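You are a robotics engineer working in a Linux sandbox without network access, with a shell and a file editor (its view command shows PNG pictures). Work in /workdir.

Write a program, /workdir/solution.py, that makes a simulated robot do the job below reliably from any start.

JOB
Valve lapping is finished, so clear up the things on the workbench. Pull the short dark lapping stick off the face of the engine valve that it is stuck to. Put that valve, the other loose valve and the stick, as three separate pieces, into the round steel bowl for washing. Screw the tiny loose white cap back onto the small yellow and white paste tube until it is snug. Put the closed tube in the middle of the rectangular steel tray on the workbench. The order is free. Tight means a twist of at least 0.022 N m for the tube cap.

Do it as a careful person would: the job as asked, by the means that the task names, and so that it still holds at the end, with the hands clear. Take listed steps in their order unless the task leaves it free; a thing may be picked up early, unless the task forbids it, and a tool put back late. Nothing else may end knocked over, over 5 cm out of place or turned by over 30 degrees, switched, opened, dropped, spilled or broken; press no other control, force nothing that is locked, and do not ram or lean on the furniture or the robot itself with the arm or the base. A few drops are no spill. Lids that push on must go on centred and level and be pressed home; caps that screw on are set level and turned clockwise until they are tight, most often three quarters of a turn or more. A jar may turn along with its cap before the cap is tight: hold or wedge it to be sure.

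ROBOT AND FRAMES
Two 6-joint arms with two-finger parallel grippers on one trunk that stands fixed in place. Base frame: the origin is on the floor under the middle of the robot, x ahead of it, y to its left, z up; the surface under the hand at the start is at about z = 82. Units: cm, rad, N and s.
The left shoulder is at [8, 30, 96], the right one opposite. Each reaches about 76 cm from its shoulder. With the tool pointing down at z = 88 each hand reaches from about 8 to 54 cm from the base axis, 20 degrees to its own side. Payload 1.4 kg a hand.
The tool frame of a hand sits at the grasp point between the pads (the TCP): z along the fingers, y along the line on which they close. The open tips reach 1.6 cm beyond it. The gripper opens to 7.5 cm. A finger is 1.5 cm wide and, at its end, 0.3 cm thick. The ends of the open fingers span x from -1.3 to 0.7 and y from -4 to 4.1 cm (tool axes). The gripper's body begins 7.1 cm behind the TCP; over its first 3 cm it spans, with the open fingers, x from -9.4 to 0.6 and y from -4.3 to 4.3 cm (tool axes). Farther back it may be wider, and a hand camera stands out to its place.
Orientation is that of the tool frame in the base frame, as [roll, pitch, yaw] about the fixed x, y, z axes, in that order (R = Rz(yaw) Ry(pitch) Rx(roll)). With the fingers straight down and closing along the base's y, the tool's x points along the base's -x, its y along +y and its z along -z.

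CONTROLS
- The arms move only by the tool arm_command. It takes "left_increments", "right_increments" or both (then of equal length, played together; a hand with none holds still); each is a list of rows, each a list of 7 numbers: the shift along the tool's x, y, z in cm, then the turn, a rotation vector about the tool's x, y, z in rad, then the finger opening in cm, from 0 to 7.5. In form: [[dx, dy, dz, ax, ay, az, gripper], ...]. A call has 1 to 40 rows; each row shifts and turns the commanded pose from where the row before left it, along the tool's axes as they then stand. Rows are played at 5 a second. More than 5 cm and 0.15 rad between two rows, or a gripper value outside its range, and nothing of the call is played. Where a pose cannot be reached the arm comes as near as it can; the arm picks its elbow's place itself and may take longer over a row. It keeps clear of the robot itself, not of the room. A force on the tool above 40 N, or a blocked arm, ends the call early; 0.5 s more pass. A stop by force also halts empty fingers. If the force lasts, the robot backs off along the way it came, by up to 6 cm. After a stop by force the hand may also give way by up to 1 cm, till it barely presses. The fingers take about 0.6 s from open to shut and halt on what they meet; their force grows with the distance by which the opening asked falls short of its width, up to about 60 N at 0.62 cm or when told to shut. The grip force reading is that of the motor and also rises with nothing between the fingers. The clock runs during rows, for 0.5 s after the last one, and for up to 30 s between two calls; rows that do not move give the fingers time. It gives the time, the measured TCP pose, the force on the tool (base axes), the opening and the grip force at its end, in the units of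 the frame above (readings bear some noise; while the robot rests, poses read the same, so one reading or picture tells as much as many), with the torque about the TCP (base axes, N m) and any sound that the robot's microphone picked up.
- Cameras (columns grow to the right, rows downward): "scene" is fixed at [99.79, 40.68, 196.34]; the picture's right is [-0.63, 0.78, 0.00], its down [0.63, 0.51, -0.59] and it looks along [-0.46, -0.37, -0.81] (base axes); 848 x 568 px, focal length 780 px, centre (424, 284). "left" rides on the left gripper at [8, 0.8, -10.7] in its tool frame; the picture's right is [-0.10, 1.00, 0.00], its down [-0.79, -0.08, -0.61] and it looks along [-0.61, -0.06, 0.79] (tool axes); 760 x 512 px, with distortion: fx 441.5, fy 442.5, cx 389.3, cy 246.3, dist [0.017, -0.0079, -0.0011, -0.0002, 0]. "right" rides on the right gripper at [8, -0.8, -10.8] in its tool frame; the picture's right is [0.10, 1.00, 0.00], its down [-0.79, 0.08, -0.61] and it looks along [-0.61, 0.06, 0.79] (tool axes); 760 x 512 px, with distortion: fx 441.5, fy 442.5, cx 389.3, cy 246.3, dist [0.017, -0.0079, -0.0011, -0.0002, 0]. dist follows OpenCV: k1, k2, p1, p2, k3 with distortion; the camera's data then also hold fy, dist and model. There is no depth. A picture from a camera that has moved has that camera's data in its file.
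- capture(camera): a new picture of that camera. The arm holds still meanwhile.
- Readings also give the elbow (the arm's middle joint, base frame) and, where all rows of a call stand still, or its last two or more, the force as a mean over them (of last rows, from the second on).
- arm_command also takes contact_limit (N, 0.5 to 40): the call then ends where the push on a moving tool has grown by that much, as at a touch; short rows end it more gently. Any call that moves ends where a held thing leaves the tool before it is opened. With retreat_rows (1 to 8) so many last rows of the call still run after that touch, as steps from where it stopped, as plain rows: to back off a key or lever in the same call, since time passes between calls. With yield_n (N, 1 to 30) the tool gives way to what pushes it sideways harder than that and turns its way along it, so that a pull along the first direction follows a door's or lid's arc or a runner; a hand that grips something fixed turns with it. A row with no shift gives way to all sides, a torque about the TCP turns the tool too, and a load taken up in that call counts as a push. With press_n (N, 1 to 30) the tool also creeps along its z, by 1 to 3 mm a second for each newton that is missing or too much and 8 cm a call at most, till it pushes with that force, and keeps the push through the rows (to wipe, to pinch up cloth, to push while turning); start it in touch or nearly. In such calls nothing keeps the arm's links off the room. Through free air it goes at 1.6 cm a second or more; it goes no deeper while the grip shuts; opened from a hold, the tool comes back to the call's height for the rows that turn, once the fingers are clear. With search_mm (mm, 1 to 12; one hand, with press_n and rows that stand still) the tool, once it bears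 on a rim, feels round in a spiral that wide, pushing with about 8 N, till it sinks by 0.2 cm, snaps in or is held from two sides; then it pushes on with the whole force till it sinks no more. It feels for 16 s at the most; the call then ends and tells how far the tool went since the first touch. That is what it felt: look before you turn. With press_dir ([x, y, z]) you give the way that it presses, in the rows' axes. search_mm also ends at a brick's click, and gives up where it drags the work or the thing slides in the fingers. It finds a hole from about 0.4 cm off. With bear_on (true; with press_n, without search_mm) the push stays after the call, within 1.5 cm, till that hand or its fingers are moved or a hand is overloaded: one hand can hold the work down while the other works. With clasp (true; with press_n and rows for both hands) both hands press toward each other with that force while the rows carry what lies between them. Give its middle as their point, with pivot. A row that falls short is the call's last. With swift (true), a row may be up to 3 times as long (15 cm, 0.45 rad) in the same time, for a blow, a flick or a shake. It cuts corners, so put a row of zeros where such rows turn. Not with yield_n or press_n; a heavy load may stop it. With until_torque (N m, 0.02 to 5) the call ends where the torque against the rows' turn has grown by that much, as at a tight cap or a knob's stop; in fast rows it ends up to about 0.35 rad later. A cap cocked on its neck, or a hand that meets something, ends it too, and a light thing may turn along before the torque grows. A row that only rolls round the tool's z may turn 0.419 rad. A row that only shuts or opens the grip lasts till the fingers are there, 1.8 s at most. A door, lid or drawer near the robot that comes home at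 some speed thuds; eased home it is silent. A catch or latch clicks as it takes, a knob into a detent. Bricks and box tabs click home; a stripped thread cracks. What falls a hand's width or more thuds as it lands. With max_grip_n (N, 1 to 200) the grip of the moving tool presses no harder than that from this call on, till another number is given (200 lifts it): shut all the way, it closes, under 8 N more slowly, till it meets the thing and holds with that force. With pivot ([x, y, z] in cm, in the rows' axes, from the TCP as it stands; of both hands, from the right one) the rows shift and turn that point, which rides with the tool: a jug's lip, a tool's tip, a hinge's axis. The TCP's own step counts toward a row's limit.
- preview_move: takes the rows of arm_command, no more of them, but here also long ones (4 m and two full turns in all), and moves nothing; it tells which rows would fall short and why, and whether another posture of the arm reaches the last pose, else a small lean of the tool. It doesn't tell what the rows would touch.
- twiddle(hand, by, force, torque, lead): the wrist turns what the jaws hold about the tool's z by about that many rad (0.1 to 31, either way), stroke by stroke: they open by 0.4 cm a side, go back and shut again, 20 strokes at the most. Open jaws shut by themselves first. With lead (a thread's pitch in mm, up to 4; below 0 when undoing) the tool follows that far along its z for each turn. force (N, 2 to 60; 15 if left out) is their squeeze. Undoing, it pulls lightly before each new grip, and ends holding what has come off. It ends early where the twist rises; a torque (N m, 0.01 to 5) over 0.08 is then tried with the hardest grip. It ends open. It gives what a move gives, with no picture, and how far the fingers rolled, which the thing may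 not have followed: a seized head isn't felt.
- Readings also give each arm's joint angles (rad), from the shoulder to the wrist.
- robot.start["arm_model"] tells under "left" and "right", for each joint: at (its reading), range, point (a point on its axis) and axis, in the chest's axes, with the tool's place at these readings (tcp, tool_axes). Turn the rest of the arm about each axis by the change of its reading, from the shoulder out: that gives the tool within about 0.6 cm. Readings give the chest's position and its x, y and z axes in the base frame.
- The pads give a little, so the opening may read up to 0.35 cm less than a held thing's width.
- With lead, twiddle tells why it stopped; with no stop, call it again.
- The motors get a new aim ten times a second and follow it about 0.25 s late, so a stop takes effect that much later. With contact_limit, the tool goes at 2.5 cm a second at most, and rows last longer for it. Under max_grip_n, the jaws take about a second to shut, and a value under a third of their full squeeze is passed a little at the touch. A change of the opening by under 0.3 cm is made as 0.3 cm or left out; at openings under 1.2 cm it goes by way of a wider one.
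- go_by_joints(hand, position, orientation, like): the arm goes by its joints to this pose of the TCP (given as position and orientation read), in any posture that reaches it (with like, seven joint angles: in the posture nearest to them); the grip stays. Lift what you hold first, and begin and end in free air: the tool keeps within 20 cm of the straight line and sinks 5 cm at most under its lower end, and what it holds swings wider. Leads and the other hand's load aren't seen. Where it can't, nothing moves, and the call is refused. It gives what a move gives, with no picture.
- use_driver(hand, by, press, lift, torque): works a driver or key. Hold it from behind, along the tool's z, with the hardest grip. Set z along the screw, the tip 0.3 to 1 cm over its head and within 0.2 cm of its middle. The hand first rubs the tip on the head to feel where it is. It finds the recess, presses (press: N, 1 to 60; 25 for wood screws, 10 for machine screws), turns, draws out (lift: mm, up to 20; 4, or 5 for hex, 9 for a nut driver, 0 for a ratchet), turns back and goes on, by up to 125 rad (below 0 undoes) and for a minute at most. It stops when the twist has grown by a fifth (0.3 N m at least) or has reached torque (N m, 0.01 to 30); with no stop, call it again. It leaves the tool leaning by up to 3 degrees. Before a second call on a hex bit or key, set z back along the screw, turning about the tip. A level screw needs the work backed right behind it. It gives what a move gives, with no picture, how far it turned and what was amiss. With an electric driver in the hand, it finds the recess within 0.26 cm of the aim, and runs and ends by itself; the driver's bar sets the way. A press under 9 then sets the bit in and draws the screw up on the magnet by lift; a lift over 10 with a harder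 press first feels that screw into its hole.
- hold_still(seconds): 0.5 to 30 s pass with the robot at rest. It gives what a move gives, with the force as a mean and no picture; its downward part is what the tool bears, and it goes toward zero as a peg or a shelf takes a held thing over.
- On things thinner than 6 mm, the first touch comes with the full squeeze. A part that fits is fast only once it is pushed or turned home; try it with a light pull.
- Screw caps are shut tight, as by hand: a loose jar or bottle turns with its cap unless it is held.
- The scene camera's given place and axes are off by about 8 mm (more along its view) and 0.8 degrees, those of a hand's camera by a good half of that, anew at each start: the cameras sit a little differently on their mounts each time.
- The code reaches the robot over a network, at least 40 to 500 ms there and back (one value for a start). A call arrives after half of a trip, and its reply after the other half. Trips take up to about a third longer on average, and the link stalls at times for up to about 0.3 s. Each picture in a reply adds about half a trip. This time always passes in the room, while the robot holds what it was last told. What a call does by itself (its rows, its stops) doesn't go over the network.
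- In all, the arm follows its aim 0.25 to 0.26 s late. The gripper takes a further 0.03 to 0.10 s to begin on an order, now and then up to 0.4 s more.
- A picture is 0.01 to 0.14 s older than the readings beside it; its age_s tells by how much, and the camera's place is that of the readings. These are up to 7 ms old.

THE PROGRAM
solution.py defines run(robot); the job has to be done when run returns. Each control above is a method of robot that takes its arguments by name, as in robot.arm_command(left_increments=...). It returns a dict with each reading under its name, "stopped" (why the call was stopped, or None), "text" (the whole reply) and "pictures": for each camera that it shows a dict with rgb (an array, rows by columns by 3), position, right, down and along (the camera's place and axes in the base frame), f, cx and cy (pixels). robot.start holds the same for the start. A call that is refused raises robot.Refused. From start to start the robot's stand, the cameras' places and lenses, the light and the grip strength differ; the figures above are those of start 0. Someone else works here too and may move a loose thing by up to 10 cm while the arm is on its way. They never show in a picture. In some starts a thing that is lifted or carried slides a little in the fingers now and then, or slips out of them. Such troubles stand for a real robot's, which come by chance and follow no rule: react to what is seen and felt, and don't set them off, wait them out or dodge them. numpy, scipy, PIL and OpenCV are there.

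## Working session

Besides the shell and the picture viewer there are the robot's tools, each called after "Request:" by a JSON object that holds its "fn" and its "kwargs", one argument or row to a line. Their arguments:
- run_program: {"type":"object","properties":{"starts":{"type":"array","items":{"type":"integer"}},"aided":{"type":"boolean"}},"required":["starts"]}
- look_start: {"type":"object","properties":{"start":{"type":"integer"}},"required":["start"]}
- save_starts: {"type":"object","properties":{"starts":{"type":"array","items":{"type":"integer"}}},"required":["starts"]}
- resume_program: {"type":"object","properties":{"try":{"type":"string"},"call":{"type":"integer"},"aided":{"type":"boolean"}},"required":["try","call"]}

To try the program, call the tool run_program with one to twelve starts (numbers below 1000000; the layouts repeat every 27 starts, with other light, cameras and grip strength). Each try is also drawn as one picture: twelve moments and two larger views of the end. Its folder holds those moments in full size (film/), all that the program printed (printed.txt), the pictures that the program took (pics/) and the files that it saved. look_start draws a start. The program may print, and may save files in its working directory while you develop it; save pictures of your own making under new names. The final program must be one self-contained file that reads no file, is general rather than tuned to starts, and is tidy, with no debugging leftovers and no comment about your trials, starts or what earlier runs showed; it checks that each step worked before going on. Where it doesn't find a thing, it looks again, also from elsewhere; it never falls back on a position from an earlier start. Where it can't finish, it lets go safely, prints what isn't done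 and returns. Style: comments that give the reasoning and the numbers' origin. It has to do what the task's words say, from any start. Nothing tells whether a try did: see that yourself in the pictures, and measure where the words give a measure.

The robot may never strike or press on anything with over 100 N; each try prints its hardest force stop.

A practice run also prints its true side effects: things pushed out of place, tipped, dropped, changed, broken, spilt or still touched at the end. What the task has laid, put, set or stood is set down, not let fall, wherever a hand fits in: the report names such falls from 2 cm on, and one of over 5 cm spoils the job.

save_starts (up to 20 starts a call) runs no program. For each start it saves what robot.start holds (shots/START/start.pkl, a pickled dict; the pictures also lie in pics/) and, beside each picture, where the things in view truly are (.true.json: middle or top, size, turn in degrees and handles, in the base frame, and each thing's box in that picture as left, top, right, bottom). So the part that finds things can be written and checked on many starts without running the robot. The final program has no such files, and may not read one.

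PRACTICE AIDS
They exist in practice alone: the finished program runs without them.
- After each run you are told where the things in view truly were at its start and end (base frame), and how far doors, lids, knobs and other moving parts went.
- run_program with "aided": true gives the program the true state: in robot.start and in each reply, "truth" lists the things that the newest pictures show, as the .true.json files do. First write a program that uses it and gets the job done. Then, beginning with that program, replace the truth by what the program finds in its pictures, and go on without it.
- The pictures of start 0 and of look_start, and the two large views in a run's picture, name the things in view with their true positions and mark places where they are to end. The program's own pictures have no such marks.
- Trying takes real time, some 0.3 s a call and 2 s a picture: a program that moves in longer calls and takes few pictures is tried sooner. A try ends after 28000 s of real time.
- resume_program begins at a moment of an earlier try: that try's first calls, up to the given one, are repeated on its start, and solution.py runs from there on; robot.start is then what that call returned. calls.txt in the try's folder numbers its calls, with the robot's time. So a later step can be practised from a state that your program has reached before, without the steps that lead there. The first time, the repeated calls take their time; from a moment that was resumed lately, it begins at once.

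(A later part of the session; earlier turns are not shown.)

View /workdir/dev/m0.png

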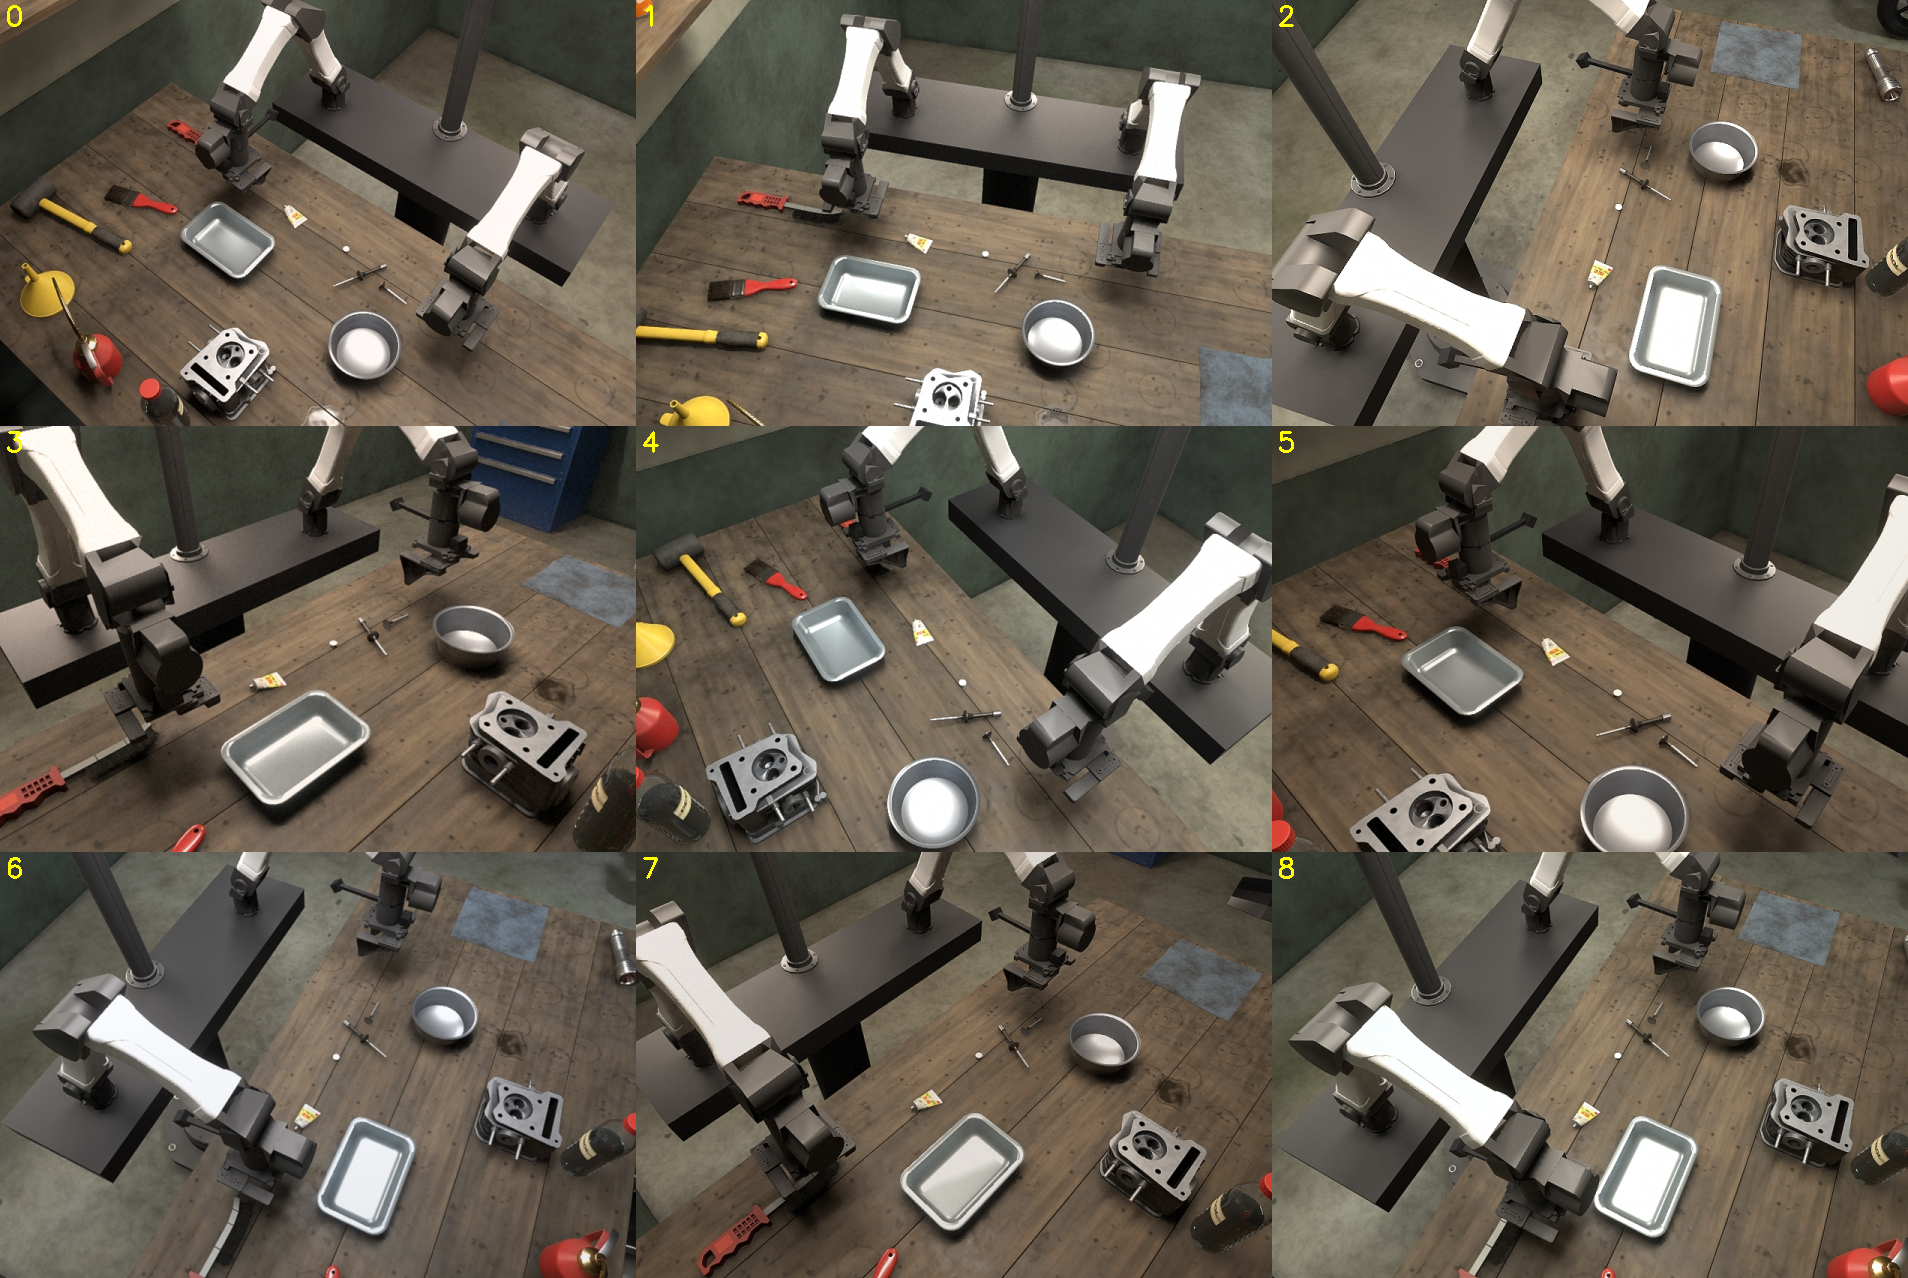

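```bash
cd /workdir; python3 -c "
import json,pickle
import numpy as np
for i in range(40):
    t=json.load(open(f'shots/{i}/pics/000_scene.true.json'))
    s=pickle.load(open(f'shots/{i}/start.pkl','rb'))
    d={th['name']:th for th in t['things']}
    c=np.array(d['tube cap']['centre'])
    print(i,c,[ (np.array(d[n]['centre'])-c).round(1).tolist()[:2]+[d[n]['yaw']] if n in d else None for n in ['intake valve','exhaust valve','valve paste tube','small steel tray','steel wash bowl']], s['pictures']['scene']['position'].round(0).tolist(), s['pictures']['left']['f'], s['pictures']['right']['f'])
"
python3 -c "
import cv2, numpy as np, json
ims=[]
for i in [3,5,4,13]:
    im=cv2.imread(f'shots/{i}/pics/000_scene.png')
    t=json.load(open(f'shots/{i}/pics/000_scene.true.json'))
    d={th['name']:th for th in t['things']}
    row=[]
    for n in ['lapping stick','tube cap','valve paste tube']:
        b=d[n]['box']; cx=(b[0]+b[2])//2; cy=(b[1]+b[3])//2
        row.append(cv2.resize(im[cy-40:cy+40,cx-60:cx+60],None,fx=4,fy=4,interpolation=cv2.INTER_CUBIC))
    ims.append(np.hstack(row))
cv2.imwrite('dev/z.png',np.vstack(ims))
"
```

```text
0 [40.   0.  82.4] [[6.9, 5.4, -90.0], [2.9, 15.2, 148.0], [0.0, -16.1, 90.0], [16.0, -22.0, -90.0], [18.0, 18.0, -90.0]] [100.0, 41.0, 196.0] 441.5 441.5
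1 [45.   0.  82.4] [[6.9, 5.4, -90.0], [2.9, 15.2, 148.0], [0.0, -16.1, 90.0], [16.0, -22.0, -90.0], [18.0, 18.0, -90.0]] [120.0, 10.0, 194.0] 441.5 441.5
2 [45.  10.  82.4] [[6.9, 5.4, -90.0], [2.9, 15.2, 148.0], [0.0, -16.1, 90.0], [16.0, -22.0, -90.0], [18.0, 18.0, -90.0]] [55.0, -44.0, 166.0] 441.5 441.5
3 [40.   5.  82.4] [[6.9, 5.4, -90.0], [2.9, 15.2, 148.0], [0.0, -16.1, 90.0], [16.0, -22.0, -90.0], [18.0, 18.0, -90.0]] [94.0, -46.0, 143.0] 441.5 441.5
4 [45.   5.  82.4] [[6.9, 5.4, -90.0], [2.9, 15.2, 148.0], [0.0, -16.1, 90.0], [16.0, -22.0, -90.0], [18.0, 18.0, -90.0]] [75.0, 47.0, 162.0] 441.5 441.5
5 [40.   0.  82.4] [[6.9, 5.4, -90.0], [2.9, 15.2, 148.0], [0.0, -16.1, 90.0], [16.0, -22.0, -90.0], [18.0, 18.0, -90.0]] [91.0, 41.0, 155.0] 441.5 441.5
6 [45.   0.  82.4] [[6.9, 5.4, -90.0], [2.9, 15.2, 148.0], [0.0, -16.1, 90.0], [16.0, -22.0, -90.0], [18.0, 18.0, -90.0]] [63.0, -49.0, 169.0] 441.5 441.5
7 [45.  10.  82.4] [[6.9, 5.4, -90.0], [2.9, 15.2, 148.0], [0.0, -16.1, 90.0], [16.0, -22.0, -90.0], [18.0, 18.0, -90.0]] [84.0, -38.0, 159.0] 441.5 441.5
8 [40.   5.  82.4] [[6.9, 5.4, -90.0], [2.9, 15.2, 148.0], [0.0, -16.1, 90.0], [16.0, -22.0, -90.0], [18.0, 18.0, -90.0]] [61.0, -46.0, 166.0] 441.5 441.5
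9 [45.   5.  82.4] [[6.9, 5.4, -90.0], [2.9, 15.2, 148.0], [0.0, -16.1, 90.0], [16.0, -22.0, -90.0], [18.0, 18.0, -90.0]] [93.0, -16.0, 166.0] 441.5 441.5
10 [40.   0.  82.4] [[6.9, 5.4, -90.0], [2.9, 15.2, 148.0], [0.0, -16.1, 90.0], [16.0, -22.0, -90.0], [18.0, 18.0, -90.0]] [125.0, -8.0, 186.0] 441.5 441.5
11 [45.   0.  82.4] [[6.9, 5.4, -90.0], [2.9, 15.2, 148.0], [0.0, -16.1, 90.0], [16.0, -22.0, -90.0], [18.0, 18.0, -90.0]] [90.0, -44.0, 159.0] 441.5 441.5
12 [45.  10.  82.4] [[6.9, 5.4, -90.0], [2.9, 15.2, 148.0], [0.0, -16.1, 90.0], [16.0, -22.0, -90.0], [18.0, 18.0, -90.0]] [64.0, -50.0, 159.0] 441.5 441.5
13 [40.   5.  82.4] [[6.9, 5.4, -90.0], [2.9, 15.2, 148.0], [0.0, -16.1, 90.0], [16.0, -22.0, -90.0], [18.0, 18.0, -90.0]] [96.0, -42.0, 144.0] 441.5 441.5
14 [45.   5.  82.4] [[6.9, 5.4, -90.0], [2.9, 15.2, 148.0], [0.0, -16.1, 90.0], [16.0, -22.0, -90.0], [18.0, 18.0, -90.0]] [69.0, -49.0, 163.0] 441.5 441.5
15 [40.   0.  82.4] [[6.9, 5.4, -90.0], [2.9, 15.2, 148.0], [0.0, -16.1, 90.0], [16.0, -22.0, -90.0], [18.0, 18.0, -90.0]] [71.0, 46.0, 165.0] 441.5 441.5
16 [45.   0.  82.4] [[6.9, 5.4, -90.0], [2.9, 15.2, 148.0], [0.0, -16.1, 90.0], [16.0, -22.0, -90.0], [18.0, 18.0, -90.0]] [116.0, 11.0, 146.0] 441.5 441.5
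17 [45.  10.  82.4] [[6.9, 5.4, -90.0], [2.9, 15.2, 148.0], [0.0, -16.1, 90.0], [16.0, -22.0, -90.0], [18.0, 18.0, -90.0]] [113.0, 21.0, 141.0] 441.5 441.5
18 [40.   5.  82.4] [[6.9, 5.4, -90.0], [2.9, 15.2, 148.0], [0.0, -16.1, 90.0], [16.0, -22.0, -90.0], [18.0, 18.0, -90.0]] [31.0, -47.0, 168.0] 441.5 441.5
19 [45.   5.  82.4] [[6.9, 5.4, -90.0], [2.9, 15.2, 148.0], [0.0, -16.1, 90.0], [16.0, -22.0, -90.0], [18.0, 18.0, -90.0]] [87.0, -36.0, 162.0] 441.5 441.5
20 [40.   0.  82.4] [[6.9, 5.4, -90.0], [2.9, 15.2, 148.0], [0.0, -16.1, 90.0], [16.0, -22.0, -90.0], [18.0, 18.0, -90.0]] [92.0, -21.0, 166.0] 441.5 441.5
21 [45.   0.  82.4] [[6.9, 5.4, -90.0], [2.9, 15.2, 148.0], [0.0, -16.1, 90.0], [16.0, -22.0, -90.0], [18.0, 18.0, -90.0]] [103.0, 28.0, 156.0] 441.5 441.5
22 [45.  10.  82.4] [[6.9, 5.4, -90.0], [2.9, 15.2, 148.0], [0.0, -16.1, 90.0], [16.0, -22.0, -90.0], [18.0, 18.0, -90.0]] [102.0, -18.0, 155.0] 441.5 441.5
23 [40.   5.  82.4] [[6.9, 5.4, -90.0], [2.9, 15.2, 148.0], [0.0, -16.1, 90.0], [16.0, -22.0, -90.0], [18.0, 18.0, -90.0]] [84.0, -30.0, 163.0] 441.5 441.5
24 [45.   5.  82.4] [[6.9, 5.4, -90.0], [2.9, 15.2, 148.0], [0.0, -16.1, 90.0], [16.0, -22.0, -90.0], [18.0, 18.0, -90.0]] [126.0, 9.0, 185.0] 441.5 441.5
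25 [45.   0.  82.4] [[6.9, 5.4, -90.0], [2.9, 15.2, 148.0], [0.0, -16.1, 90.0], [16.0, -22.0, -90.0], [18.0, 18.0, -90.0]] [110.0, 2.0, 156.0] 441.5 441.5
26 [45.  10.  82.4] [[6.9, 5.4, -90.0], [2.9, 15.2, 148.0], [0.0, -16.1, 90.0], [16.0, -22.0, -90.0], [18.0, 18.0, -90.0]] [90.0, -38.0, 155.0] 441.5 441.5
27 [40.   0.  82.4] [[6.9, 5.4, -90.0], [2.9, 15.2, 148.0], [0.0, -16.1, 90.0], [16.0, -22.0, -90.0], [18.0, 18.0, -90.0]] [112.0, -1.0, 146.0] 441.5 441.5
28 [45.   0.  82.4] [[6.9, 5.4, -90.0], [2.9, 15.2, 148.0], [0.0, -16.1, 90.0], [16.0, -22.0, -90.0], [18.0, 18.0, -90.0]] [124.0, -37.0, 184.0] 441.5 441.5
29 [45.  10.  82.4] [[6.9, 5.4, -90.0], [2.9, 15.2, 148.0], [0.0, -16.1, 90.0], [16.0, -22.0, -90.0], [18.0, 18.0, -90.0]] [83.0, 39.0, 162.0] 441.5 441.5
30 [40.   5.  82.4] [[6.9, 5.4, -90.0], [2.9, 15.2, 148.0], [0.0, -16.1, 90.0], [16.0, -22.0, -90.0], [18.0, 18.0, -90.0]] [88.0, -5.0, 168.0] 441.5 441.5
31 [45.   5.  82.4] [[6.9, 5.4, -90.0], [2.9, 15.2, 148.0], [0.0, -16.1, 90.0], [16.0, -22.0, -90.0], [18.0, 18.0, -90.0]] [87.0, -57.0, 194.0] 441.5 441.5
32 [40.   0.  82.4] [[6.9, 5.4, -90.0], [2.9, 15.2, 148.0], [0.0, -16.1, 90.0], [16.0, -22.0, -90.0], [18.0, 18.0, -90.0]] [87.0, -27.0, 167.0] 441.5 441.5
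33 [45.   0.  82.4] [[6.9, 5.4, -90.0], [2.9, 15.2, 148.0], [0.0, -16.1, 90.0], [16.0, -22.0, -90.0], [18.0, 18.0, -90.0]] [96.0, 36.0, 158.0] 441.5 441.5
34 [45.  10.  82.4] [[6.9, 5.4, -90.0], [2.9, 15.2, 148.0], [0.0, -16.1, 90.0], [16.0, -22.0, -90.0], [18.0, 18.0, -90.0]] [104.0, 43.0, 139.0] 441.5 441.5
35 [40.   5.  82.4] [[6.9, 5.4, -90.0], [2.9, 15.2, 148.0], [0.0, -16.1, 90.0], [16.0, -22.0, -90.0], [18.0, 18.0, -90.0]] [85.0, -23.0, 166.0] 441.5 441.5
36 [45.   5.  82.4] [[6.9, 5.4, -90.0], [2.9, 15.2, 148.0], [0.0, -16.1, 90.0], [16.0, -22.0, -90.0], [18.0, 18.0, -90.0]] [122.0, -49.0, 175.0] 441.5 441.5
37 [40.   0.  82.4] [[6.9, 5.4, -90.0], [2.9, 15.2, 148.0], [0.0, -16.1, 90.0], [16.0, -22.0, -90.0], [18.0, 18.0, -90.0]] [100.0, 7.0, 161.0] 441.5 441.5
38 [45.   0.  82.4] [[6.9, 5.4, -90.0], [2.9, 15.2, 148.0], [0.0, -16.1, 90.0], [16.0, -22.0, -90.0], [18.0, 18.0, -90.0]] [99.0, 5.0, 166.0] 441.5 441.5
39 [45.  10.  82.4] [[6.9, 5.4, -90.0], [2.9, 15.2, 148.0], [0.0, -16.1, 90.0], [16.0, -22.0, -90.0], [18.0, 18.0, -90.0]] [73.0, -45.0, 160.0] 441.5 441.5
```

View /workdir/dev/z.png

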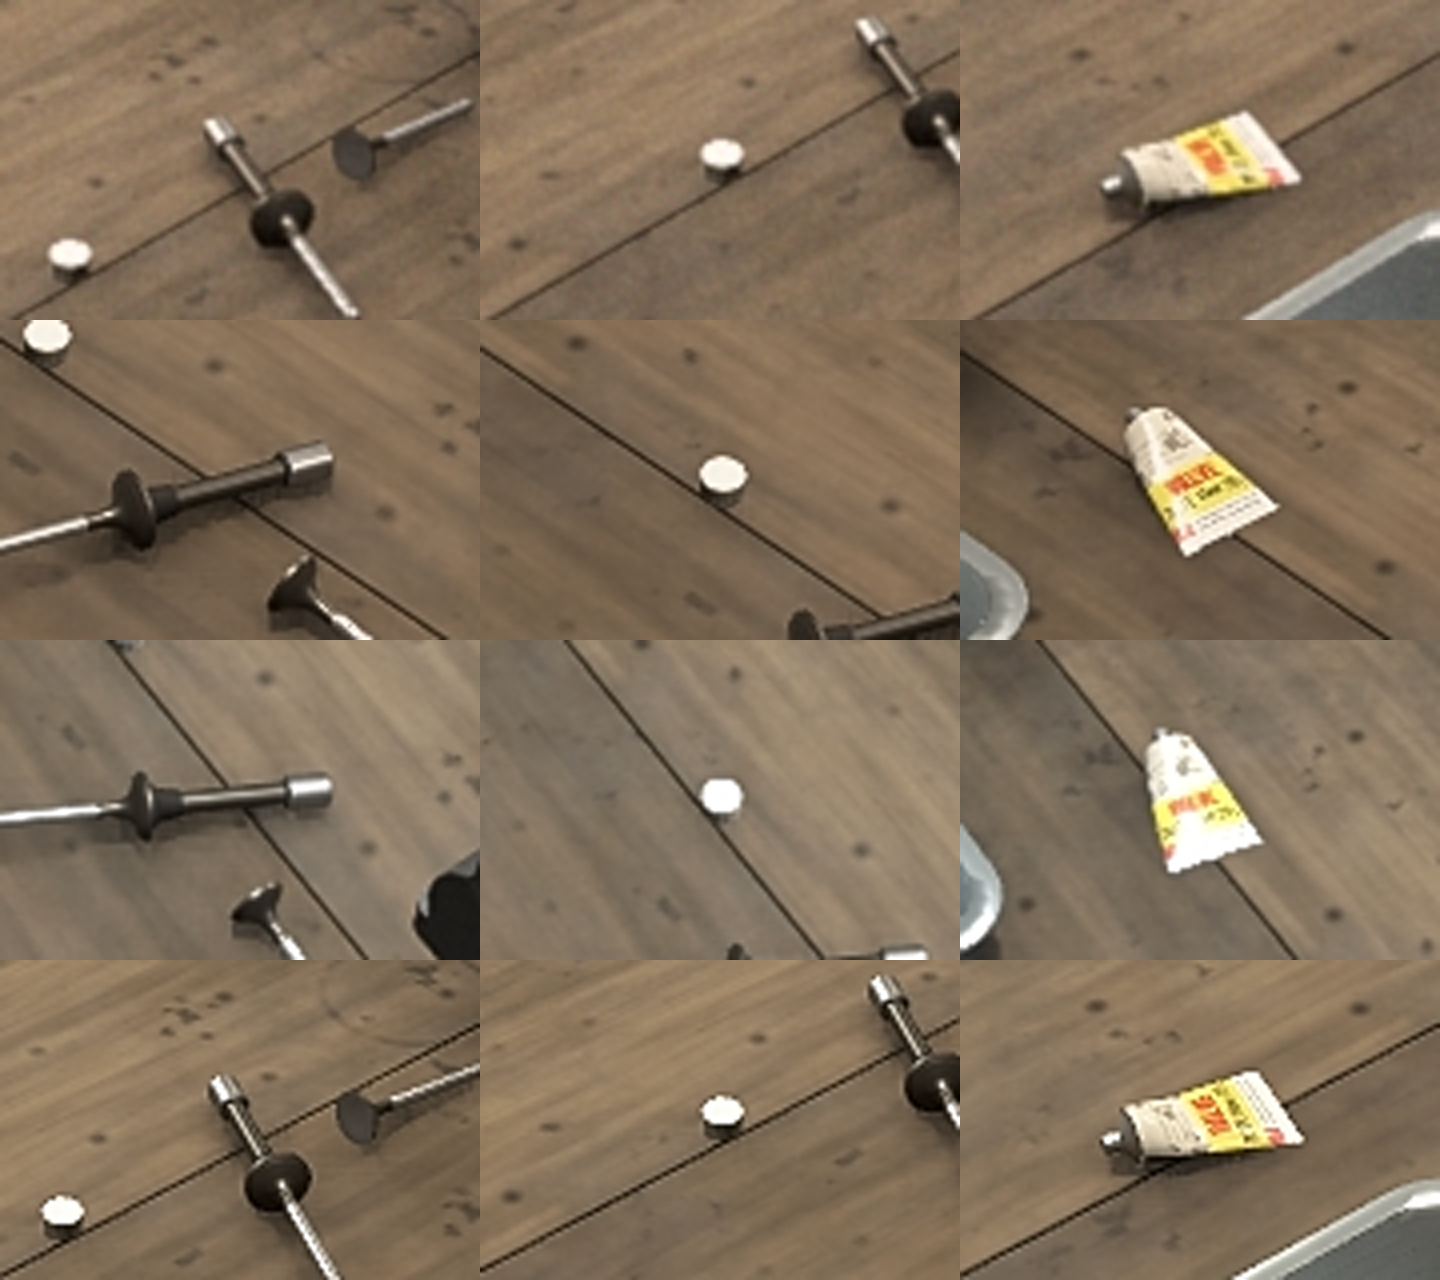

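```bash
cd /workdir; cat > solution.py <<'EOF'
import numpy as np, os, sys, time
def run(robot):
    print(os.getcwd(), os.listdir('.'), os.path.exists('/workdir/dev'), [a for a in dir(robot) if not a.startswith('_')])
    print(robot.start.keys())
    def show(tag, r, h='left'):
        print(tag, r['time'], r[h+'_position'], r[h+'_orientation'], r[h+'_wrist_force'], r[h+'_joint angles'], r[h+'_width'], r['stopped'])
    r = robot.arm_command(left_increments=[[0,0,0,0,0,0,7.5]])
    print(r['text']); print(r.keys(), list(r['pictures']))
    show('zero', r)
    r = robot.arm_command(left_increments=[[0,0,0,0,0,0,7.5]]); show('zero', r)
    r = robot.arm_command(left_increments=[[0,0,-1,0,0,0,7.5]]*5); show('up5', r)
    r = robot.arm_command(left_increments=[[0,0,0,0,0,0,7.5]]); show('zero', r)
    for ax in range(3):
        for sgn in (1,-1):
            for i in range(8):
                d=[0,0,0,0,0,0,7.5]; d[ax]=0.1*sgn
                r = robot.arm_command(left_increments=[d]); show(f'step{ax}{sgn}', r)
    r = robot.capture(camera='left'); print(r['text']); print(r.keys())
    r = robot.preview_move(left_increments=[[-20,0,0,0,0,0,7.5]]); print(r['text']); print(r.keys())
    r = robot.hold_still(seconds=1); print(r['text'])
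    print(r.get('truth'))
EOF
```

```text
(no output)
```

Request:
{"fn": "run_program", "kwargs": {
  "starts": [0],
  "aided": true
}}

```text
start 0: the program ran to its end; ended at 48 s after 55 calls; force stops 0; side effects: none; picture: runs/003_start0/film.png
truly, at the start (base frame, cm): intake valve middle [46.9, 5.4, 83.5], turned -90.0 degrees; steel wash bowl middle [58.0, 18.0, 85.0], turned -90.0 degrees; exhaust valve middle [42.9, 15.2, 82.6], turned 148.0 degrees; lapping stick middle [40.9, 8.2, 82.9], turned -90.0 degrees; valve paste tube middle [40.0, -16.1, 82.9], turned 90.0 degrees; small steel tray middle [56.0, -22.0, 84.0], turned -90.0 degrees; wire brush middle [37.4, -48.6, 82.8], turned -90.0 degrees; paint brush middle [60.0, -48.0, 82.7], turned -70.0 degrees; tube cap middle [40.0, 0.0, 82.4], turned -90.0 degrees; cotton rag middle [62.8, 57.6, 82.1], its own corners [[52.0, 68.3, 82.2], [52.1, 46.7, 82.2], [73.9, 46.8, 82.1], [73.5, 68.8, 82.2]], 98% lying open
truly, at the end (base frame, cm): intake valve middle [46.9, 5.4, 83.5], turned -90.0 degrees; steel wash bowl middle [58.0, 18.0, 85.0], turned -90.0 degrees; exhaust valve middle [42.9, 15.2, 82.6], turned 148.0 degrees; lapping stick middle [40.9, 8.2, 82.9], turned -90.0 degrees; valve paste tube middle [40.0, -16.1, 82.9], turned 90.0 degrees; small steel tray middle [56.0, -22.0, 84.0], turned -90.0 degrees; wire brush middle [37.4, -48.6, 82.8], turned -90.0 degrees; paint brush middle [60.0, -48.0, 82.7], turned -70.0 degrees; tube cap middle [40.0, 0.0, 82.4], turned -90.0 degrees; cotton rag middle [62.8, 57.6, 82.1], its own corners [[52.0, 68.3, 82.2], [52.1, 46.7, 82.2], [73.9, 46.8, 82.1], [73.5, 68.8, 82.2]], 98% lying open
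aches the last pose from here; it does with the tool turned by [0.0, -0.524, 0.0] rad about the base axes)
dict_keys(['stopped', 'text', 'left hand would fall short', 'truth', 'pictures'])
time: 47.6
left_position: [39.7, 29.97, 93.4]
left_orientation: [3.137, 0.009, 3.131]
left_wrist_force: [-2.3, 0.1, -0.7]
left_mean force: [-3.38, 0.36, -1.38]
left_ft_torque: [0.01, -0.04, -0.02]
left_width: 7.51
left_grasp_force: 0.2
left_joint angles: [0.003, 0.422, 0.0, 1.492, 1.22, 1.576, -0.007]
left_elbow: [18.8, 30.01, 120.09]
right_position: [39.33, -29.67, 88.46]
right_orientation: [3.131, -0.014, -3.129]
right_wrist_force: [1.1, -0.6, 0.2]
right_mean force: [-0.14, 0.15, -0.14]
right_ft_torque: [0.0, -0.02, -0.01]
right_width: 7.51
right_grasp_force: 0.1
right_joint angles: [0.005, 0.468, 0.0, 1.63, 1.058, 1.56, -0.005]
right_elbow: [19.9, -29.89, 119.58]
chest position: [0.01, -0.01, 96.01]
chest axes: [[1.0, 0.0, 0.0], [0.0, 1.0, 0.0], [0.0, 0.0, 1.0]]
[{'name': 'intake valve', 'centre': [46.9, 5.4, 83.5], 'size': [2.5, 2.5, 6.8], 'yaw': -90.0, 'tilt': 95, 'foot_top_z': [81.8, 85.3]}, {'name': 'steel wash bowl', 'centre': [58.0, 18.0, 85.0], 'size': [14.6, 14.2, 6.0], 'yaw': -90.0, 'tilt': 0, 'foot_top_z': [82.0, 88.0]}, {'name': 'exhaust valve', 'centre': [42.9, 15.2, 82.6], 'size': [2.1, 2.1, 6.8], 'yaw': 148.0, 'tilt': 83, 'foot_top_z': [81.0, 84.3]}, {'name': 'lapping stick', 'centre': [40.9, 8.2, 82.9], 'size': [1.8, 1.8, 6.6], 'yaw': -90.0, 'tilt': 95, 'foot_top_z': [81.6, 84.3]}, {'name': 'valve paste tube', 'centre': [40.0, -16.1, 82.9], 'size': [1.9, 3.9, 6.2], 'yaw': 90.0, 'tilt': 87, 'foot_top_z': [81.8, 84.0]}, {'name': 'small steel tray', 'centre': [56.0, -22.0, 84.0], 'size': [20.0, 13.5, 4.0], 'yaw': -90.0, 'tilt': 0, 'foot_top_z': [82.0, 86.0]}, {'name': 'wire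 brush', 'centre': [37.4, -48.6, 82.8], 'size': [25.9, 5.2, 1.7], 'yaw': -90.0, 'tilt': 0, 'foot_top_z': [82.0, 83.7]}, {'name': 'paint brush', 'centre': [60.0, -48.0, 82.7], 'size': [18.7, 4.3, 1.4], 'yaw': -70.0, 'tilt': 0, 'foot_top_z': [82.0, 83.4], 'handles': [[58.1, -42.9, 82.6]]}, {'name': 'tube cap', 'centre': [40.0, 0.0, 82.4], 'size': [1.5, 1.4, 0.9], 'yaw': -90.0, 'tilt': 0, 'foot_top_z': [82.0, 82.9]}, {'name': 'cotton rag', 'centre': [62.8, 57.6, 82.1], 'corners': [[73.9, 46.8, 82.1], [73.5, 68.8, 82.2], [52.0, 68.3, 82.2], [52.1, 46.7, 82.2]], 'top_z': 83.1, 'own_corners': [[52.0, 68.3, 82.2], [52.1, 46.7, 82.2], [73.9, 46.8, 82.1], [73.5, 68.8, 82.2]], 'lies_open': 0.98}]
```

```bash
cd /workdir; ls -R runs/003_start0 | head -40; cut -c1-220 runs/003_start0/printed.txt | grep -v '^right_\|^chest' | head -100; head -5 runs/003_start0/calls.txt
```

```text
runs/003_start0:
calls.txt
film
film.png
pics
printed.txt
solution.py

runs/003_start0/film:
00_0s.png
01_5s.png
02_10s.png
03_15s.png
04_21s.png
05_26s.png
06_26s.png
07_31s.png
08_36s.png
09_41s.png
10_48s.png
11_48s.png

runs/003_start0/pics:
000_left.json
000_left.png
000_right.json
000_right.png
000_scene.json
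000_scene.png
061_left.json
061_left.png
/workdir/runs/003_start0 ['.link', 'solution.py', 'printed.txt', 'pics'] True ['Refused', 'start']
dict_keys(['stopped', 'text', 'time', 'left_position', 'left_orientation', 'left_wrist_force', 'left_ft_torque', 'left_width', 'left_grasp_force', 'left_joint angles', 'left_elbow', 'right_position', 'right_orientation',
time: 0.8
left_position: [39.87, 29.9, 88.5]
left_orientation: [3.137, 0.009, 3.131]
left_wrist_force: [-0.3, 0.4, 0.4]
left_mean force: [0.06, 0.06, -0.03]
left_ft_torque: [0.0, 0.02, 0.04]
left_width: 7.51
left_grasp_force: 0.0
left_joint angles: [0.005, 0.466, 0.0, 1.627, 1.04, 1.576, -0.003]
left_elbow: [19.9, 29.88, 119.6]
left joints allow a turn about the tool's z of: [2.094, -2.094]
dict_keys(['stopped', 'text', 'time', 'left_position', 'left_orientation', 'left_wrist_force', 'left_mean force', 'left_ft_torque', 'left_width', 'left_grasp_force', 'left_joint angles', 'left_elbow', 'right_position', '
zero 0.8 [39.87, 29.9, 88.5] [3.137, 0.009, 3.131] [-0.3, 0.4, 0.4] [0.005, 0.466, 0.0, 1.627, 1.04, 1.576, -0.003] 7.51 None
zero 1.7 [39.87, 29.9, 88.5] [3.137, 0.009, 3.131] [-0.5, 0.4, 0.2] [0.005, 0.466, 0.0, 1.627, 1.04, 1.576, -0.003] 7.51 None
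up5 3.4 [39.67, 29.92, 92.89] [3.136, -0.009, 3.131] [1.0, 0.2, -2.2] [0.005, 0.442, 0.0, 1.489, 1.22, 1.576, -0.003] 7.51 None
zero 4.2 [39.68, 29.91, 92.88] [3.136, -0.009, 3.131] [0.0, 0.0, -1.3] [0.005, 0.442, 0.0, 1.489, 1.22, 1.576, -0.003] 7.51 None
step01 5.1 [39.68, 29.91, 92.89] [3.136, -0.009, 3.131] [0.7, -0.5, -2.0] [0.005, 0.442, 0.0, 1.489, 1.22, 1.576, -0.003] 7.51 None
step01 5.9 [39.75, 29.9, 93.06] [3.136, -0.002, 3.131] [3.1, -0.4, 0.0] [0.007, 0.435, 0.0, 1.489, 1.22, 1.576, -0.003] 7.51 None
step01 6.8 [39.7, 29.89, 93.14] [3.136, 0.0, 3.131] [4.3, 0.5, 0.7] [0.005, 0.431, 0.0, 1.491, 1.22, 1.576, -0.003] 7.51 None
step01 7.7 [39.54, 29.95, 93.23] [3.136, 0.002, 3.133] [2.2, -0.3, 0.7] [0.005, 0.424, 0.0, 1.497, 1.218, 1.576, -0.003] 7.51 None
step01 8.5 [39.49, 29.92, 93.23] [3.136, 0.0, 3.131] [3.8, 0.0, 0.3] [0.005, 0.422, 0.0, 1.499, 1.22, 1.576, -0.003] 7.51 None
step01 9.4 [39.37, 29.92, 93.29] [3.137, -0.002, 3.133] [4.2, 0.2, 1.4] [0.005, 0.419, 0.0, 1.504, 1.22, 1.576, -0.003] 7.51 None
step01 10.2 [39.13, 29.94, 93.23] [3.136, -0.005, 3.133] [1.9, -0.1, -1.5] [0.005, 0.414, 0.0, 1.515, 1.218, 1.576, -0.003] 7.51 None
step01 11.1 [38.98, 29.9, 93.24] [3.136, -0.004, 3.131] [5.7, 0.8, 0.4] [0.005, 0.407, 0.0, 1.524, 1.216, 1.576, -0.003] 7.51 None
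step0-1 12.0 [38.96, 29.94, 93.22] [3.136, -0.005, 3.133] [-3.1, -0.3, -1.2] [0.005, 0.407, 0.0, 1.524, 1.216, 1.576, -0.003] 7.51 None
step0-1 12.8 [38.97, 29.88, 93.24] [3.136, -0.005, 3.131] [-2.4, -0.4, -2.0] [0.007, 0.407, 0.0, 1.522, 1.216, 1.576, -0.003] 7.51 None
step0-1 13.7 [39.13, 29.89, 93.36] [3.136, 0.0, 3.131] [-2.6, 0.0, -1.7] [0.005, 0.407, 0.0, 1.517, 1.216, 1.576, -0.003] 7.51 None
step0-1 14.6 [39.36, 29.93, 93.48] [3.136, 0.008, 3.133] [-7.8, -0.4, -2.3] [0.005, 0.408, 0.0, 1.508, 1.218, 1.576, -0.003] 7.51 None
step0-1 15.4 [39.43, 29.82, 93.54] [3.137, 0.012, 3.129] [-5.2, 1.2, 0.3] [0.009, 0.408, 0.0, 1.506, 1.215, 1.576, -0.003] 7.51 None
step0-1 16.3 [39.53, 29.9, 93.57] [3.136, 0.014, 3.131] [-4.6, -0.6, -1.7] [0.005, 0.41, 0.0, 1.501, 1.216, 1.576, -0.003] 7.51 None
step0-1 17.1 [39.7, 29.89, 93.63] [3.136, 0.014, 3.131] [-4.9, -0.3, -1.0] [0.007, 0.415, 0.0, 1.494, 1.218, 1.576, -0.003] 7.51 None
step0-1 18.0 [39.75, 29.89, 93.65] [3.136, 0.014, 3.131] [-4.7, -0.6, -1.2] [0.007, 0.417, 0.0, 1.489, 1.22, 1.576, -0.003] 7.51 None
step11 18.9 [39.75, 29.93, 93.67] [3.136, 0.014, 3.133] [-3.9, -0.3, -1.1] [0.005, 0.417, 0.0, 1.489, 1.222, 1.576, -0.003] 7.51 None
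step11 19.7 [39.77, 29.96, 93.7] [3.136, 0.014, 3.133] [-3.9, -0.9, -1.2] [0.003, 0.417, 0.0, 1.487, 1.223, 1.576, -0.005] 7.51 None
step11 20.6 [39.77, 30.01, 93.66] [3.136, 0.014, 3.133] [-5.6, -0.6, -0.4] [0.003, 0.419, 0.0, 1.487, 1.223, 1.576, -0.005] 7.51 None
step11 21.5 [39.78, 30.1, 93.68] [3.136, 0.014, 3.135] [-2.1, -0.8, 0.0] [0.0, 0.419, 0.0, 1.485, 1.223, 1.576, -0.007] 7.51 None
step11 22.3 [39.77, 30.22, 93.69] [3.136, 0.014, 3.135] [-1.8, -1.1, -0.5] [-0.003, 0.419, 0.0, 1.485, 1.223, 1.576, -0.01] 7.51 None
step11 23.2 [39.77, 30.34, 93.68] [3.136, 0.014, 3.135] [-2.6, 0.2, -0.2] [-0.007, 0.419, 0.0, 1.485, 1.223, 1.576, -0.014] 7.51 None
step11 24.1 [39.78, 30.41, 93.67] [3.136, 0.014, 3.133] [-4.0, -0.6, -0.1] [-0.007, 0.419, 0.0, 1.485, 1.223, 1.576, -0.016] 7.51 None
step11 24.9 [39.78, 30.56, 93.66] [3.136, 0.014, 3.135] [-3.0, -0.6, -0.1] [-0.01, 0.419, 0.0, 1.485, 1.223, 1.576, -0.019] 7.51 None
step1-1 25.8 [39.77, 30.54, 93.65] [3.136, 0.014, 3.133] [-3.9, -0.4, -1.2] [-0.01, 0.419, 0.0, 1.485, 1.223, 1.576, -0.019] 7.51 None
step1-1 26.6 [39.76, 30.45, 93.66] [3.136, 0.013, 3.131] [-6.9, 0.8, -1.7] [-0.009, 0.421, 0.0, 1.485, 1.223, 1.576, -0.017] 7.51 None
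step1-1 27.5 [39.78, 30.44, 93.67] [3.136, 0.014, 3.132] [-3.1, 0.6, 0.0] [-0.009, 0.419, 0.0, 1.485, 1.223, 1.576, -0.017] 7.51 None
step1-1 28.4 [39.78, 30.41, 93.67] [3.136, 0.014, 3.132] [-2.8, -1.2, -0.7] [-0.007, 0.419, 0.0, 1.485, 1.223, 1.576, -0.017] 7.51 None
step1-1 29.2 [39.79, 30.34, 93.66] [3.136, 0.014, 3.132] [-1.7, 0.3, 0.2] [-0.005, 0.419, 0.0, 1.485, 1.223, 1.576, -0.017] 7.51 None
step1-1 30.1 [39.8, 30.26, 93.68] [3.136, 0.014, 3.132] [-2.9, -0.4, -0.6] [-0.003, 0.421, 0.0, 1.485, 1.223, 1.576, -0.016] 7.51 None
step1-1 30.9 [39.8, 30.21, 93.67] [3.136, 0.014, 3.13] [-2.2, 0.7, 0.3] [-0.002, 0.421, 0.0, 1.485, 1.223, 1.576, -0.012] 7.51 None
step1-1 31.8 [39.81, 30.08, 93.64] [3.136, 0.014, 3.132] [-2.3, 0.7, -0.3] [0.002, 0.421, 0.0, 1.485, 1.223, 1.576, -0.01] 7.51 None
step21 32.7 [39.81, 30.08, 93.64] [3.136, 0.014, 3.132] [-2.8, 0.4, -0.2] [0.002, 0.421, 0.0, 1.485, 1.223, 1.576, -0.01] 7.51 None
step21 33.5 [39.82, 30.01, 93.65] [3.136, 0.014, 3.132] [-1.7, 0.6, -0.1] [0.003, 0.421, 0.0, 1.485, 1.222, 1.576, -0.009] 7.51 None
step21 34.4 [39.89, 30.01, 93.61] [3.136, 0.016, 3.132] [-2.2, 0.3, -0.2] [0.003, 0.421, 0.0, 1.485, 1.22, 1.576, -0.009] 7.51 None
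step21 35.3 [39.93, 30.0, 93.57] [3.136, 0.018, 3.131] [-0.3, 0.5, 2.6] [0.003, 0.421, 0.0, 1.487, 1.216, 1.576, -0.007] 7.51 None
step21 36.1 [39.9, 30.02, 93.42] [3.136, 0.018, 3.131] [0.5, 0.3, 0.9] [0.003, 0.421, 0.0, 1.492, 1.211, 1.576, -0.009] 7.51 None
step21 37.0 [39.88, 30.04, 93.37] [3.136, 0.018, 3.131] [1.2, 0.6, 1.6] [0.003, 0.421, 0.0, 1.494, 1.21, 1.576, -0.009] 7.51 None
step21 37.8 [39.91, 30.01, 93.29] [3.136, 0.018, 3.131] [1.7, 0.4, 2.2] [0.003, 0.421, 0.0, 1.496, 1.206, 1.576, -0.007] 7.51 None
step21 38.7 [39.94, 30.04, 93.19] [3.136, 0.019, 3.131] [-0.1, 0.8, 2.3] [0.002, 0.422, 0.0, 1.499, 1.201, 1.576, -0.007] 7.51 None
step2-1 39.6 [39.93, 30.02, 93.2] [3.137, 0.018, 3.131] [-0.6, 0.2, 0.8] [0.003, 0.422, 0.0, 1.499, 1.203, 1.576, -0.007] 7.51 None
step2-1 40.4 [39.91, 30.02, 93.2] [3.137, 0.018, 3.131] [-0.9, 0.4, -0.1] [0.003, 0.422, 0.0, 1.499, 1.203, 1.576, -0.007] 7.51 None
step2-1 41.3 [39.9, 30.02, 93.21] [3.137, 0.018, 3.131] [-2.4, 0.9, 1.2] [0.003, 0.422, 0.0, 1.499, 1.204, 1.576, -0.007] 7.51 None
step2-1 42.2 [39.84, 30.01, 93.22] [3.137, 0.016, 3.131] [-3.2, 1.6, -0.9] [0.003, 0.422, 0.0, 1.499, 1.206, 1.576, -0.007] 7.51 None
step2-1 43.0 [39.78, 29.99, 93.23] [3.137, 0.012, 3.131] [-2.7, 0.4, -0.4] [0.003, 0.422, 0.0, 1.499, 1.208, 1.576, -0.007] 7.51 None
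step2-1 43.9 [39.76, 30.0, 93.34] [3.137, 0.012, 3.131] [-0.3, -0.1, -1.0] [0.003, 0.421, 0.0, 1.496, 1.213, 1.576, -0.007] 7.51 None
step2-1 44.7 [39.73, 29.98, 93.38] [3.137, 0.009, 3.131] [-3.7, -0.1, -2.2] [0.003, 0.422, 0.0, 1.494, 1.216, 1.576, -0.007] 7.51 None
step2-1 45.6 [39.69, 29.98, 93.4] [3.137, 0.007, 3.131] [-3.0, 0.3, -1.8] [0.003, 0.421, 0.0, 1.492, 1.22, 1.576, -0.007] 7.51 None
taken
dict_keys(['stopped', 'text', 'taken', 'truth', 'pictures'])
left hand would fall short: row 1 (row 1: joint 4 at its end (1 is at the shoulder); short by 10.5 cm and 0.0 rad; no clear posture reaches the last pose from here; it does with the tool turned by [0.0, -0.524, 0.0] rad 
dict_keys(['stopped', 'text', 'left hand would fall short', 'truth', 'pictures'])
time: 47.6
left_position: [39.7, 29.97, 93.4]
left_orientation: [3.137, 0.009, 3.131]
left_wrist_force: [-2.3, 0.1, -0.7]
left_mean force: [-3.38, 0.36, -1.38]
left_ft_torque: [0.01, -0.04, -0.02]
left_width: 7.51
left_grasp_force: 0.2
left_joint angles: [0.003, 0.422, 0.0, 1.492, 1.22, 1.576, -0.007]
left_elbow: [18.8, 30.01, 120.09]
[{'name': 'intake valve', 'centre': [46.9, 5.4, 83.5], 'size': [2.5, 2.5, 6.8], 'yaw': -90.0, 'tilt': 95, 'foot_top_z': [81.8, 85.3]}, {'name': 'steel wash bowl', 'centre': [58.0, 18.0, 85.0], 'size': [14.6, 14.2, 6.0], 
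1 0.8 s arm_command
2 1.7 s arm_command
3 3.4 s arm_command
4 4.2 s arm_command
5 5.1 s arm_command
```

```bash
cd /workdir
cat > dev/lib.py <<'EOF'
import numpy as np, cv2, pickle, os
from scipy.spatial.transform import Rotation as Rot
def rotv(v): return cv2.Rodrigues(np.asarray(v,float))[0]
def logr(R): return Rot.from_matrix(R).as_rotvec()
def pose(p,R):
    T=np.eye(4); T[:3,:3]=R; T[:3,3]=p; return T
def inv(T):
    return pose(-T[:3,:3].T@T[:3,3],T[:3,:3].T)
def unit(v):
    v=np.asarray(v,float); return v/np.linalg.norm(v)
def read_pose(r,h):
    return pose(r[h+'_position'],Rot.from_euler('xyz',r[h+'_orientation']).as_matrix())
DOWN=np.array([[-1.,0,0],[0,1,0],[0,0,-1]])
def down(yaw=0,tilt=0,side=0):
    "yaw about base z, tilt outward, side lean (degrees)"
    return rotv([0,0,np.radians(yaw)])@rotv([0,-np.radians(tilt),0])@rotv([np.radians(side),0,0])@DOWN
J=[0,1,3,4,5,6]
class Kin:
    def __init__(s,start,h):
        m=start['arm_model'][h]; c=np.array(start['chest position'])
        s.q0=np.array(m['at'])[J]; s.lim=np.array(m['range'])[J]
        s.pt=np.array(m['point'])[J]+c; s.ax=np.array([unit(m['axis'][j]) for j in J])
        s.T0=pose(np.array(m['tcp'])+c,Rot.from_matrix(np.array(m['tool_axes']).T).as_matrix())
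    def fk(s,q,jac=False):
        T=np.eye(4); A=[];P=[]
        for i in range(6):
            A.append(T[:3,:3]@s.ax[i]); P.append(T[:3,:3]@s.pt[i]+T[:3,3])
            R=rotv(s.ax[i]*(q[i]-s.q0[i])); T=T@pose(s.pt[i]-R@s.pt[i],R)
        T=T@s.T0
        if not jac: return T
        A=np.array(A);P=np.array(P)
        return T,np.vstack([np.cross(A,T[:3,3]-P).T,A.T])
    def ik(s,T,q=None,margin=0.0):
        q=(s.q0 if q is None else q).copy()
        W=np.array([1,1,1,15,15,15.])
        for it in range(60):
            F,Jm=s.fk(q,True)
            e=np.r_[T[:3,3]-F[:3,3],logr(T[:3,:3]@F[:3,:3].T)]*W
            if np.linalg.norm(e)<0.02: return q
            Jm=Jm*W[:,None]
            d=np.linalg.solve(Jm.T@Jm+0.5*np.eye(6),Jm.T@e)
            d*=min(1,0.4/np.abs(d).max())
            q=np.clip(q+d,s.lim[:,0]+margin,s.lim[:,1]-margin)
        return None
class Bot:
    def __init__(s,robot):
        s.r=robot; s.last=robot.start; s.log=[]; s.shots=[]
        s.kin={h:Kin(robot.start,h) for h in('left','right')} if 'arm_model' in robot.start else {h:Kin(pickle.load(open('/workdir/shots/0/start.pkl','rb')),h) for h in('left','right')}
        s.grip={h:(7.5 if robot.start[h+'_grasp_force']<1 else 0) for h in('left','right')}
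    def T(s,h): return read_pose(s.last,h)
    def q(s,h): return np.array(s.last[h+'_joint angles'])[J]
    def cmd(s,**k):
        s.last=s.r.arm_command(**k); s.log.append({a:b for a,b in s.last.items() if a!='pictures'})
        if s.last['stopped']: print('STOP',s.last['stopped'])
        return s.last
    def play(s,h,path,**k):
        rows=[]
        for A,B in zip(path,path[1:]):
            D=inv(A)@B; rows.append([*map(float,D[:3,3]),*map(float,logr(D[:3,:3])),s.grip[h]])
        for i in range(0,len(rows),40):
            r=s.cmd(**{h+'_increments':rows[i:i+40]},**k)
            if r['stopped']: break
        return r
    def line(s,h,B,step=2.5,turn=0.1,**k):
        A=s.T(h); d=B[:3,3]-A[:3,3]; w=logr(B[:3,:3]@A[:3,:3].T)
        n=int(max(1,np.ceil(np.linalg.norm(d)/step),np.ceil(np.linalg.norm(w)/turn)))
        return s.play(h,[pose(A[:3,3]+d*t,rotv(w*t)@A[:3,:3]) for t in np.linspace(0,1,n+1)],**k)
    def joints(s,h,B):
        K=s.kin[h]; q0=s.q(h); q1=K.ik(B,q0)
        if q1 is None: q1=K.ik(B)
        assert q1 is not None
        n=int(np.ceil(np.abs(q1-q0).sum()/0.1))+1
        return s.play(h,[K.fk(q0+(q1-q0)*t) for t in np.linspace(0,1,n+1)])
    def go(s,h,B,n=2,**k):
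        for i in range(n):
            r=s.line(h,B,**k)
            if r['stopped']: break
        return r
    def fingers(s,h,w,rows=1,**k):
        s.grip[h]=w
        return s.cmd(**{h+'_increments':[[0,0,0,0,0,0,w]]*rows},**k)
    def snap(s,c,tag=''):
        r=s.r.capture(camera=c); p=r['pictures'][c]
        p=dict(p,cam=c,tag=tag,truth=r.get('truth'),state={a:b for a,b in s.last.items() if a not in('pictures','arm_model','truth')})
        s.shots.append(p); return p
    def show(s,h,tag=''):
        r=s.last; print(tag,r['time'],h,r[h+'_position'],r[h+'_orientation'],'F',r[h+'_wrist_force'],'q',np.round(s.q(h),2).tolist(),'w',r[h+'_width'],r[h+'_grasp_force'],r['stopped'])
    def save(s): pickle.dump(dict(shots=s.shots,log=s.log),open('data.pkl','wb'))
def truth(r,name):
    for t in r['truth']:
        if t['name']==name: return t
EOF
cat > solution.py <<'EOF'
import sys; sys.path.insert(0,'/workdir/dev')
from lib import *
def run(robot):
    b=Bot(robot)
    try:
        cap=np.array(truth(robot.start,'tube cap')['centre']); o=cap-[40,0,82.4]
        h='left'
        for p,yaw,tilt,side in [((40,20,94),0,0,0),((40,10,94),0,0,0),((40,8,90),-25,0,0),((44,7,88),-25,10,0),((40,8,86),-25,0,0),((38,3,88),-25,0,0),((39,0,86),-35,0,0),((39,0,86),-80,0,0),((39,0,88),20,0,0),((40,5,90),-30,25,0),((40,5,90),-30,0,25),((40,5,90),-30,0,-25),((42,14,87),30,0,0),((54,19,94),-10,25,0),((35,30,95),0,0,0)]:
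            b.go(h,pose(np.array(p)+o,down(yaw,tilt,side))); b.show(h); b.snap(h)
        h='right'
        for p,yaw,tilt,side in [((40,-25,94),0,0,0),((40,-16,92),20,0,0),((40,-16,88),45,0,0),((40,-16,87),90,0,0),((40,-16,87),-45,0,0),((40,-16,87),-85,0,0),((38,-5,90),35,0,0),((53,-22,94),10,25,0),((35,-30,95),0,0,0)]:
            b.go(h,pose(np.array(p)+o,down(yaw,tilt,side))); b.show(h); b.snap(h)
        b.snap('scene')
    finally: b.save()
EOF
```

```text
(no output)
```

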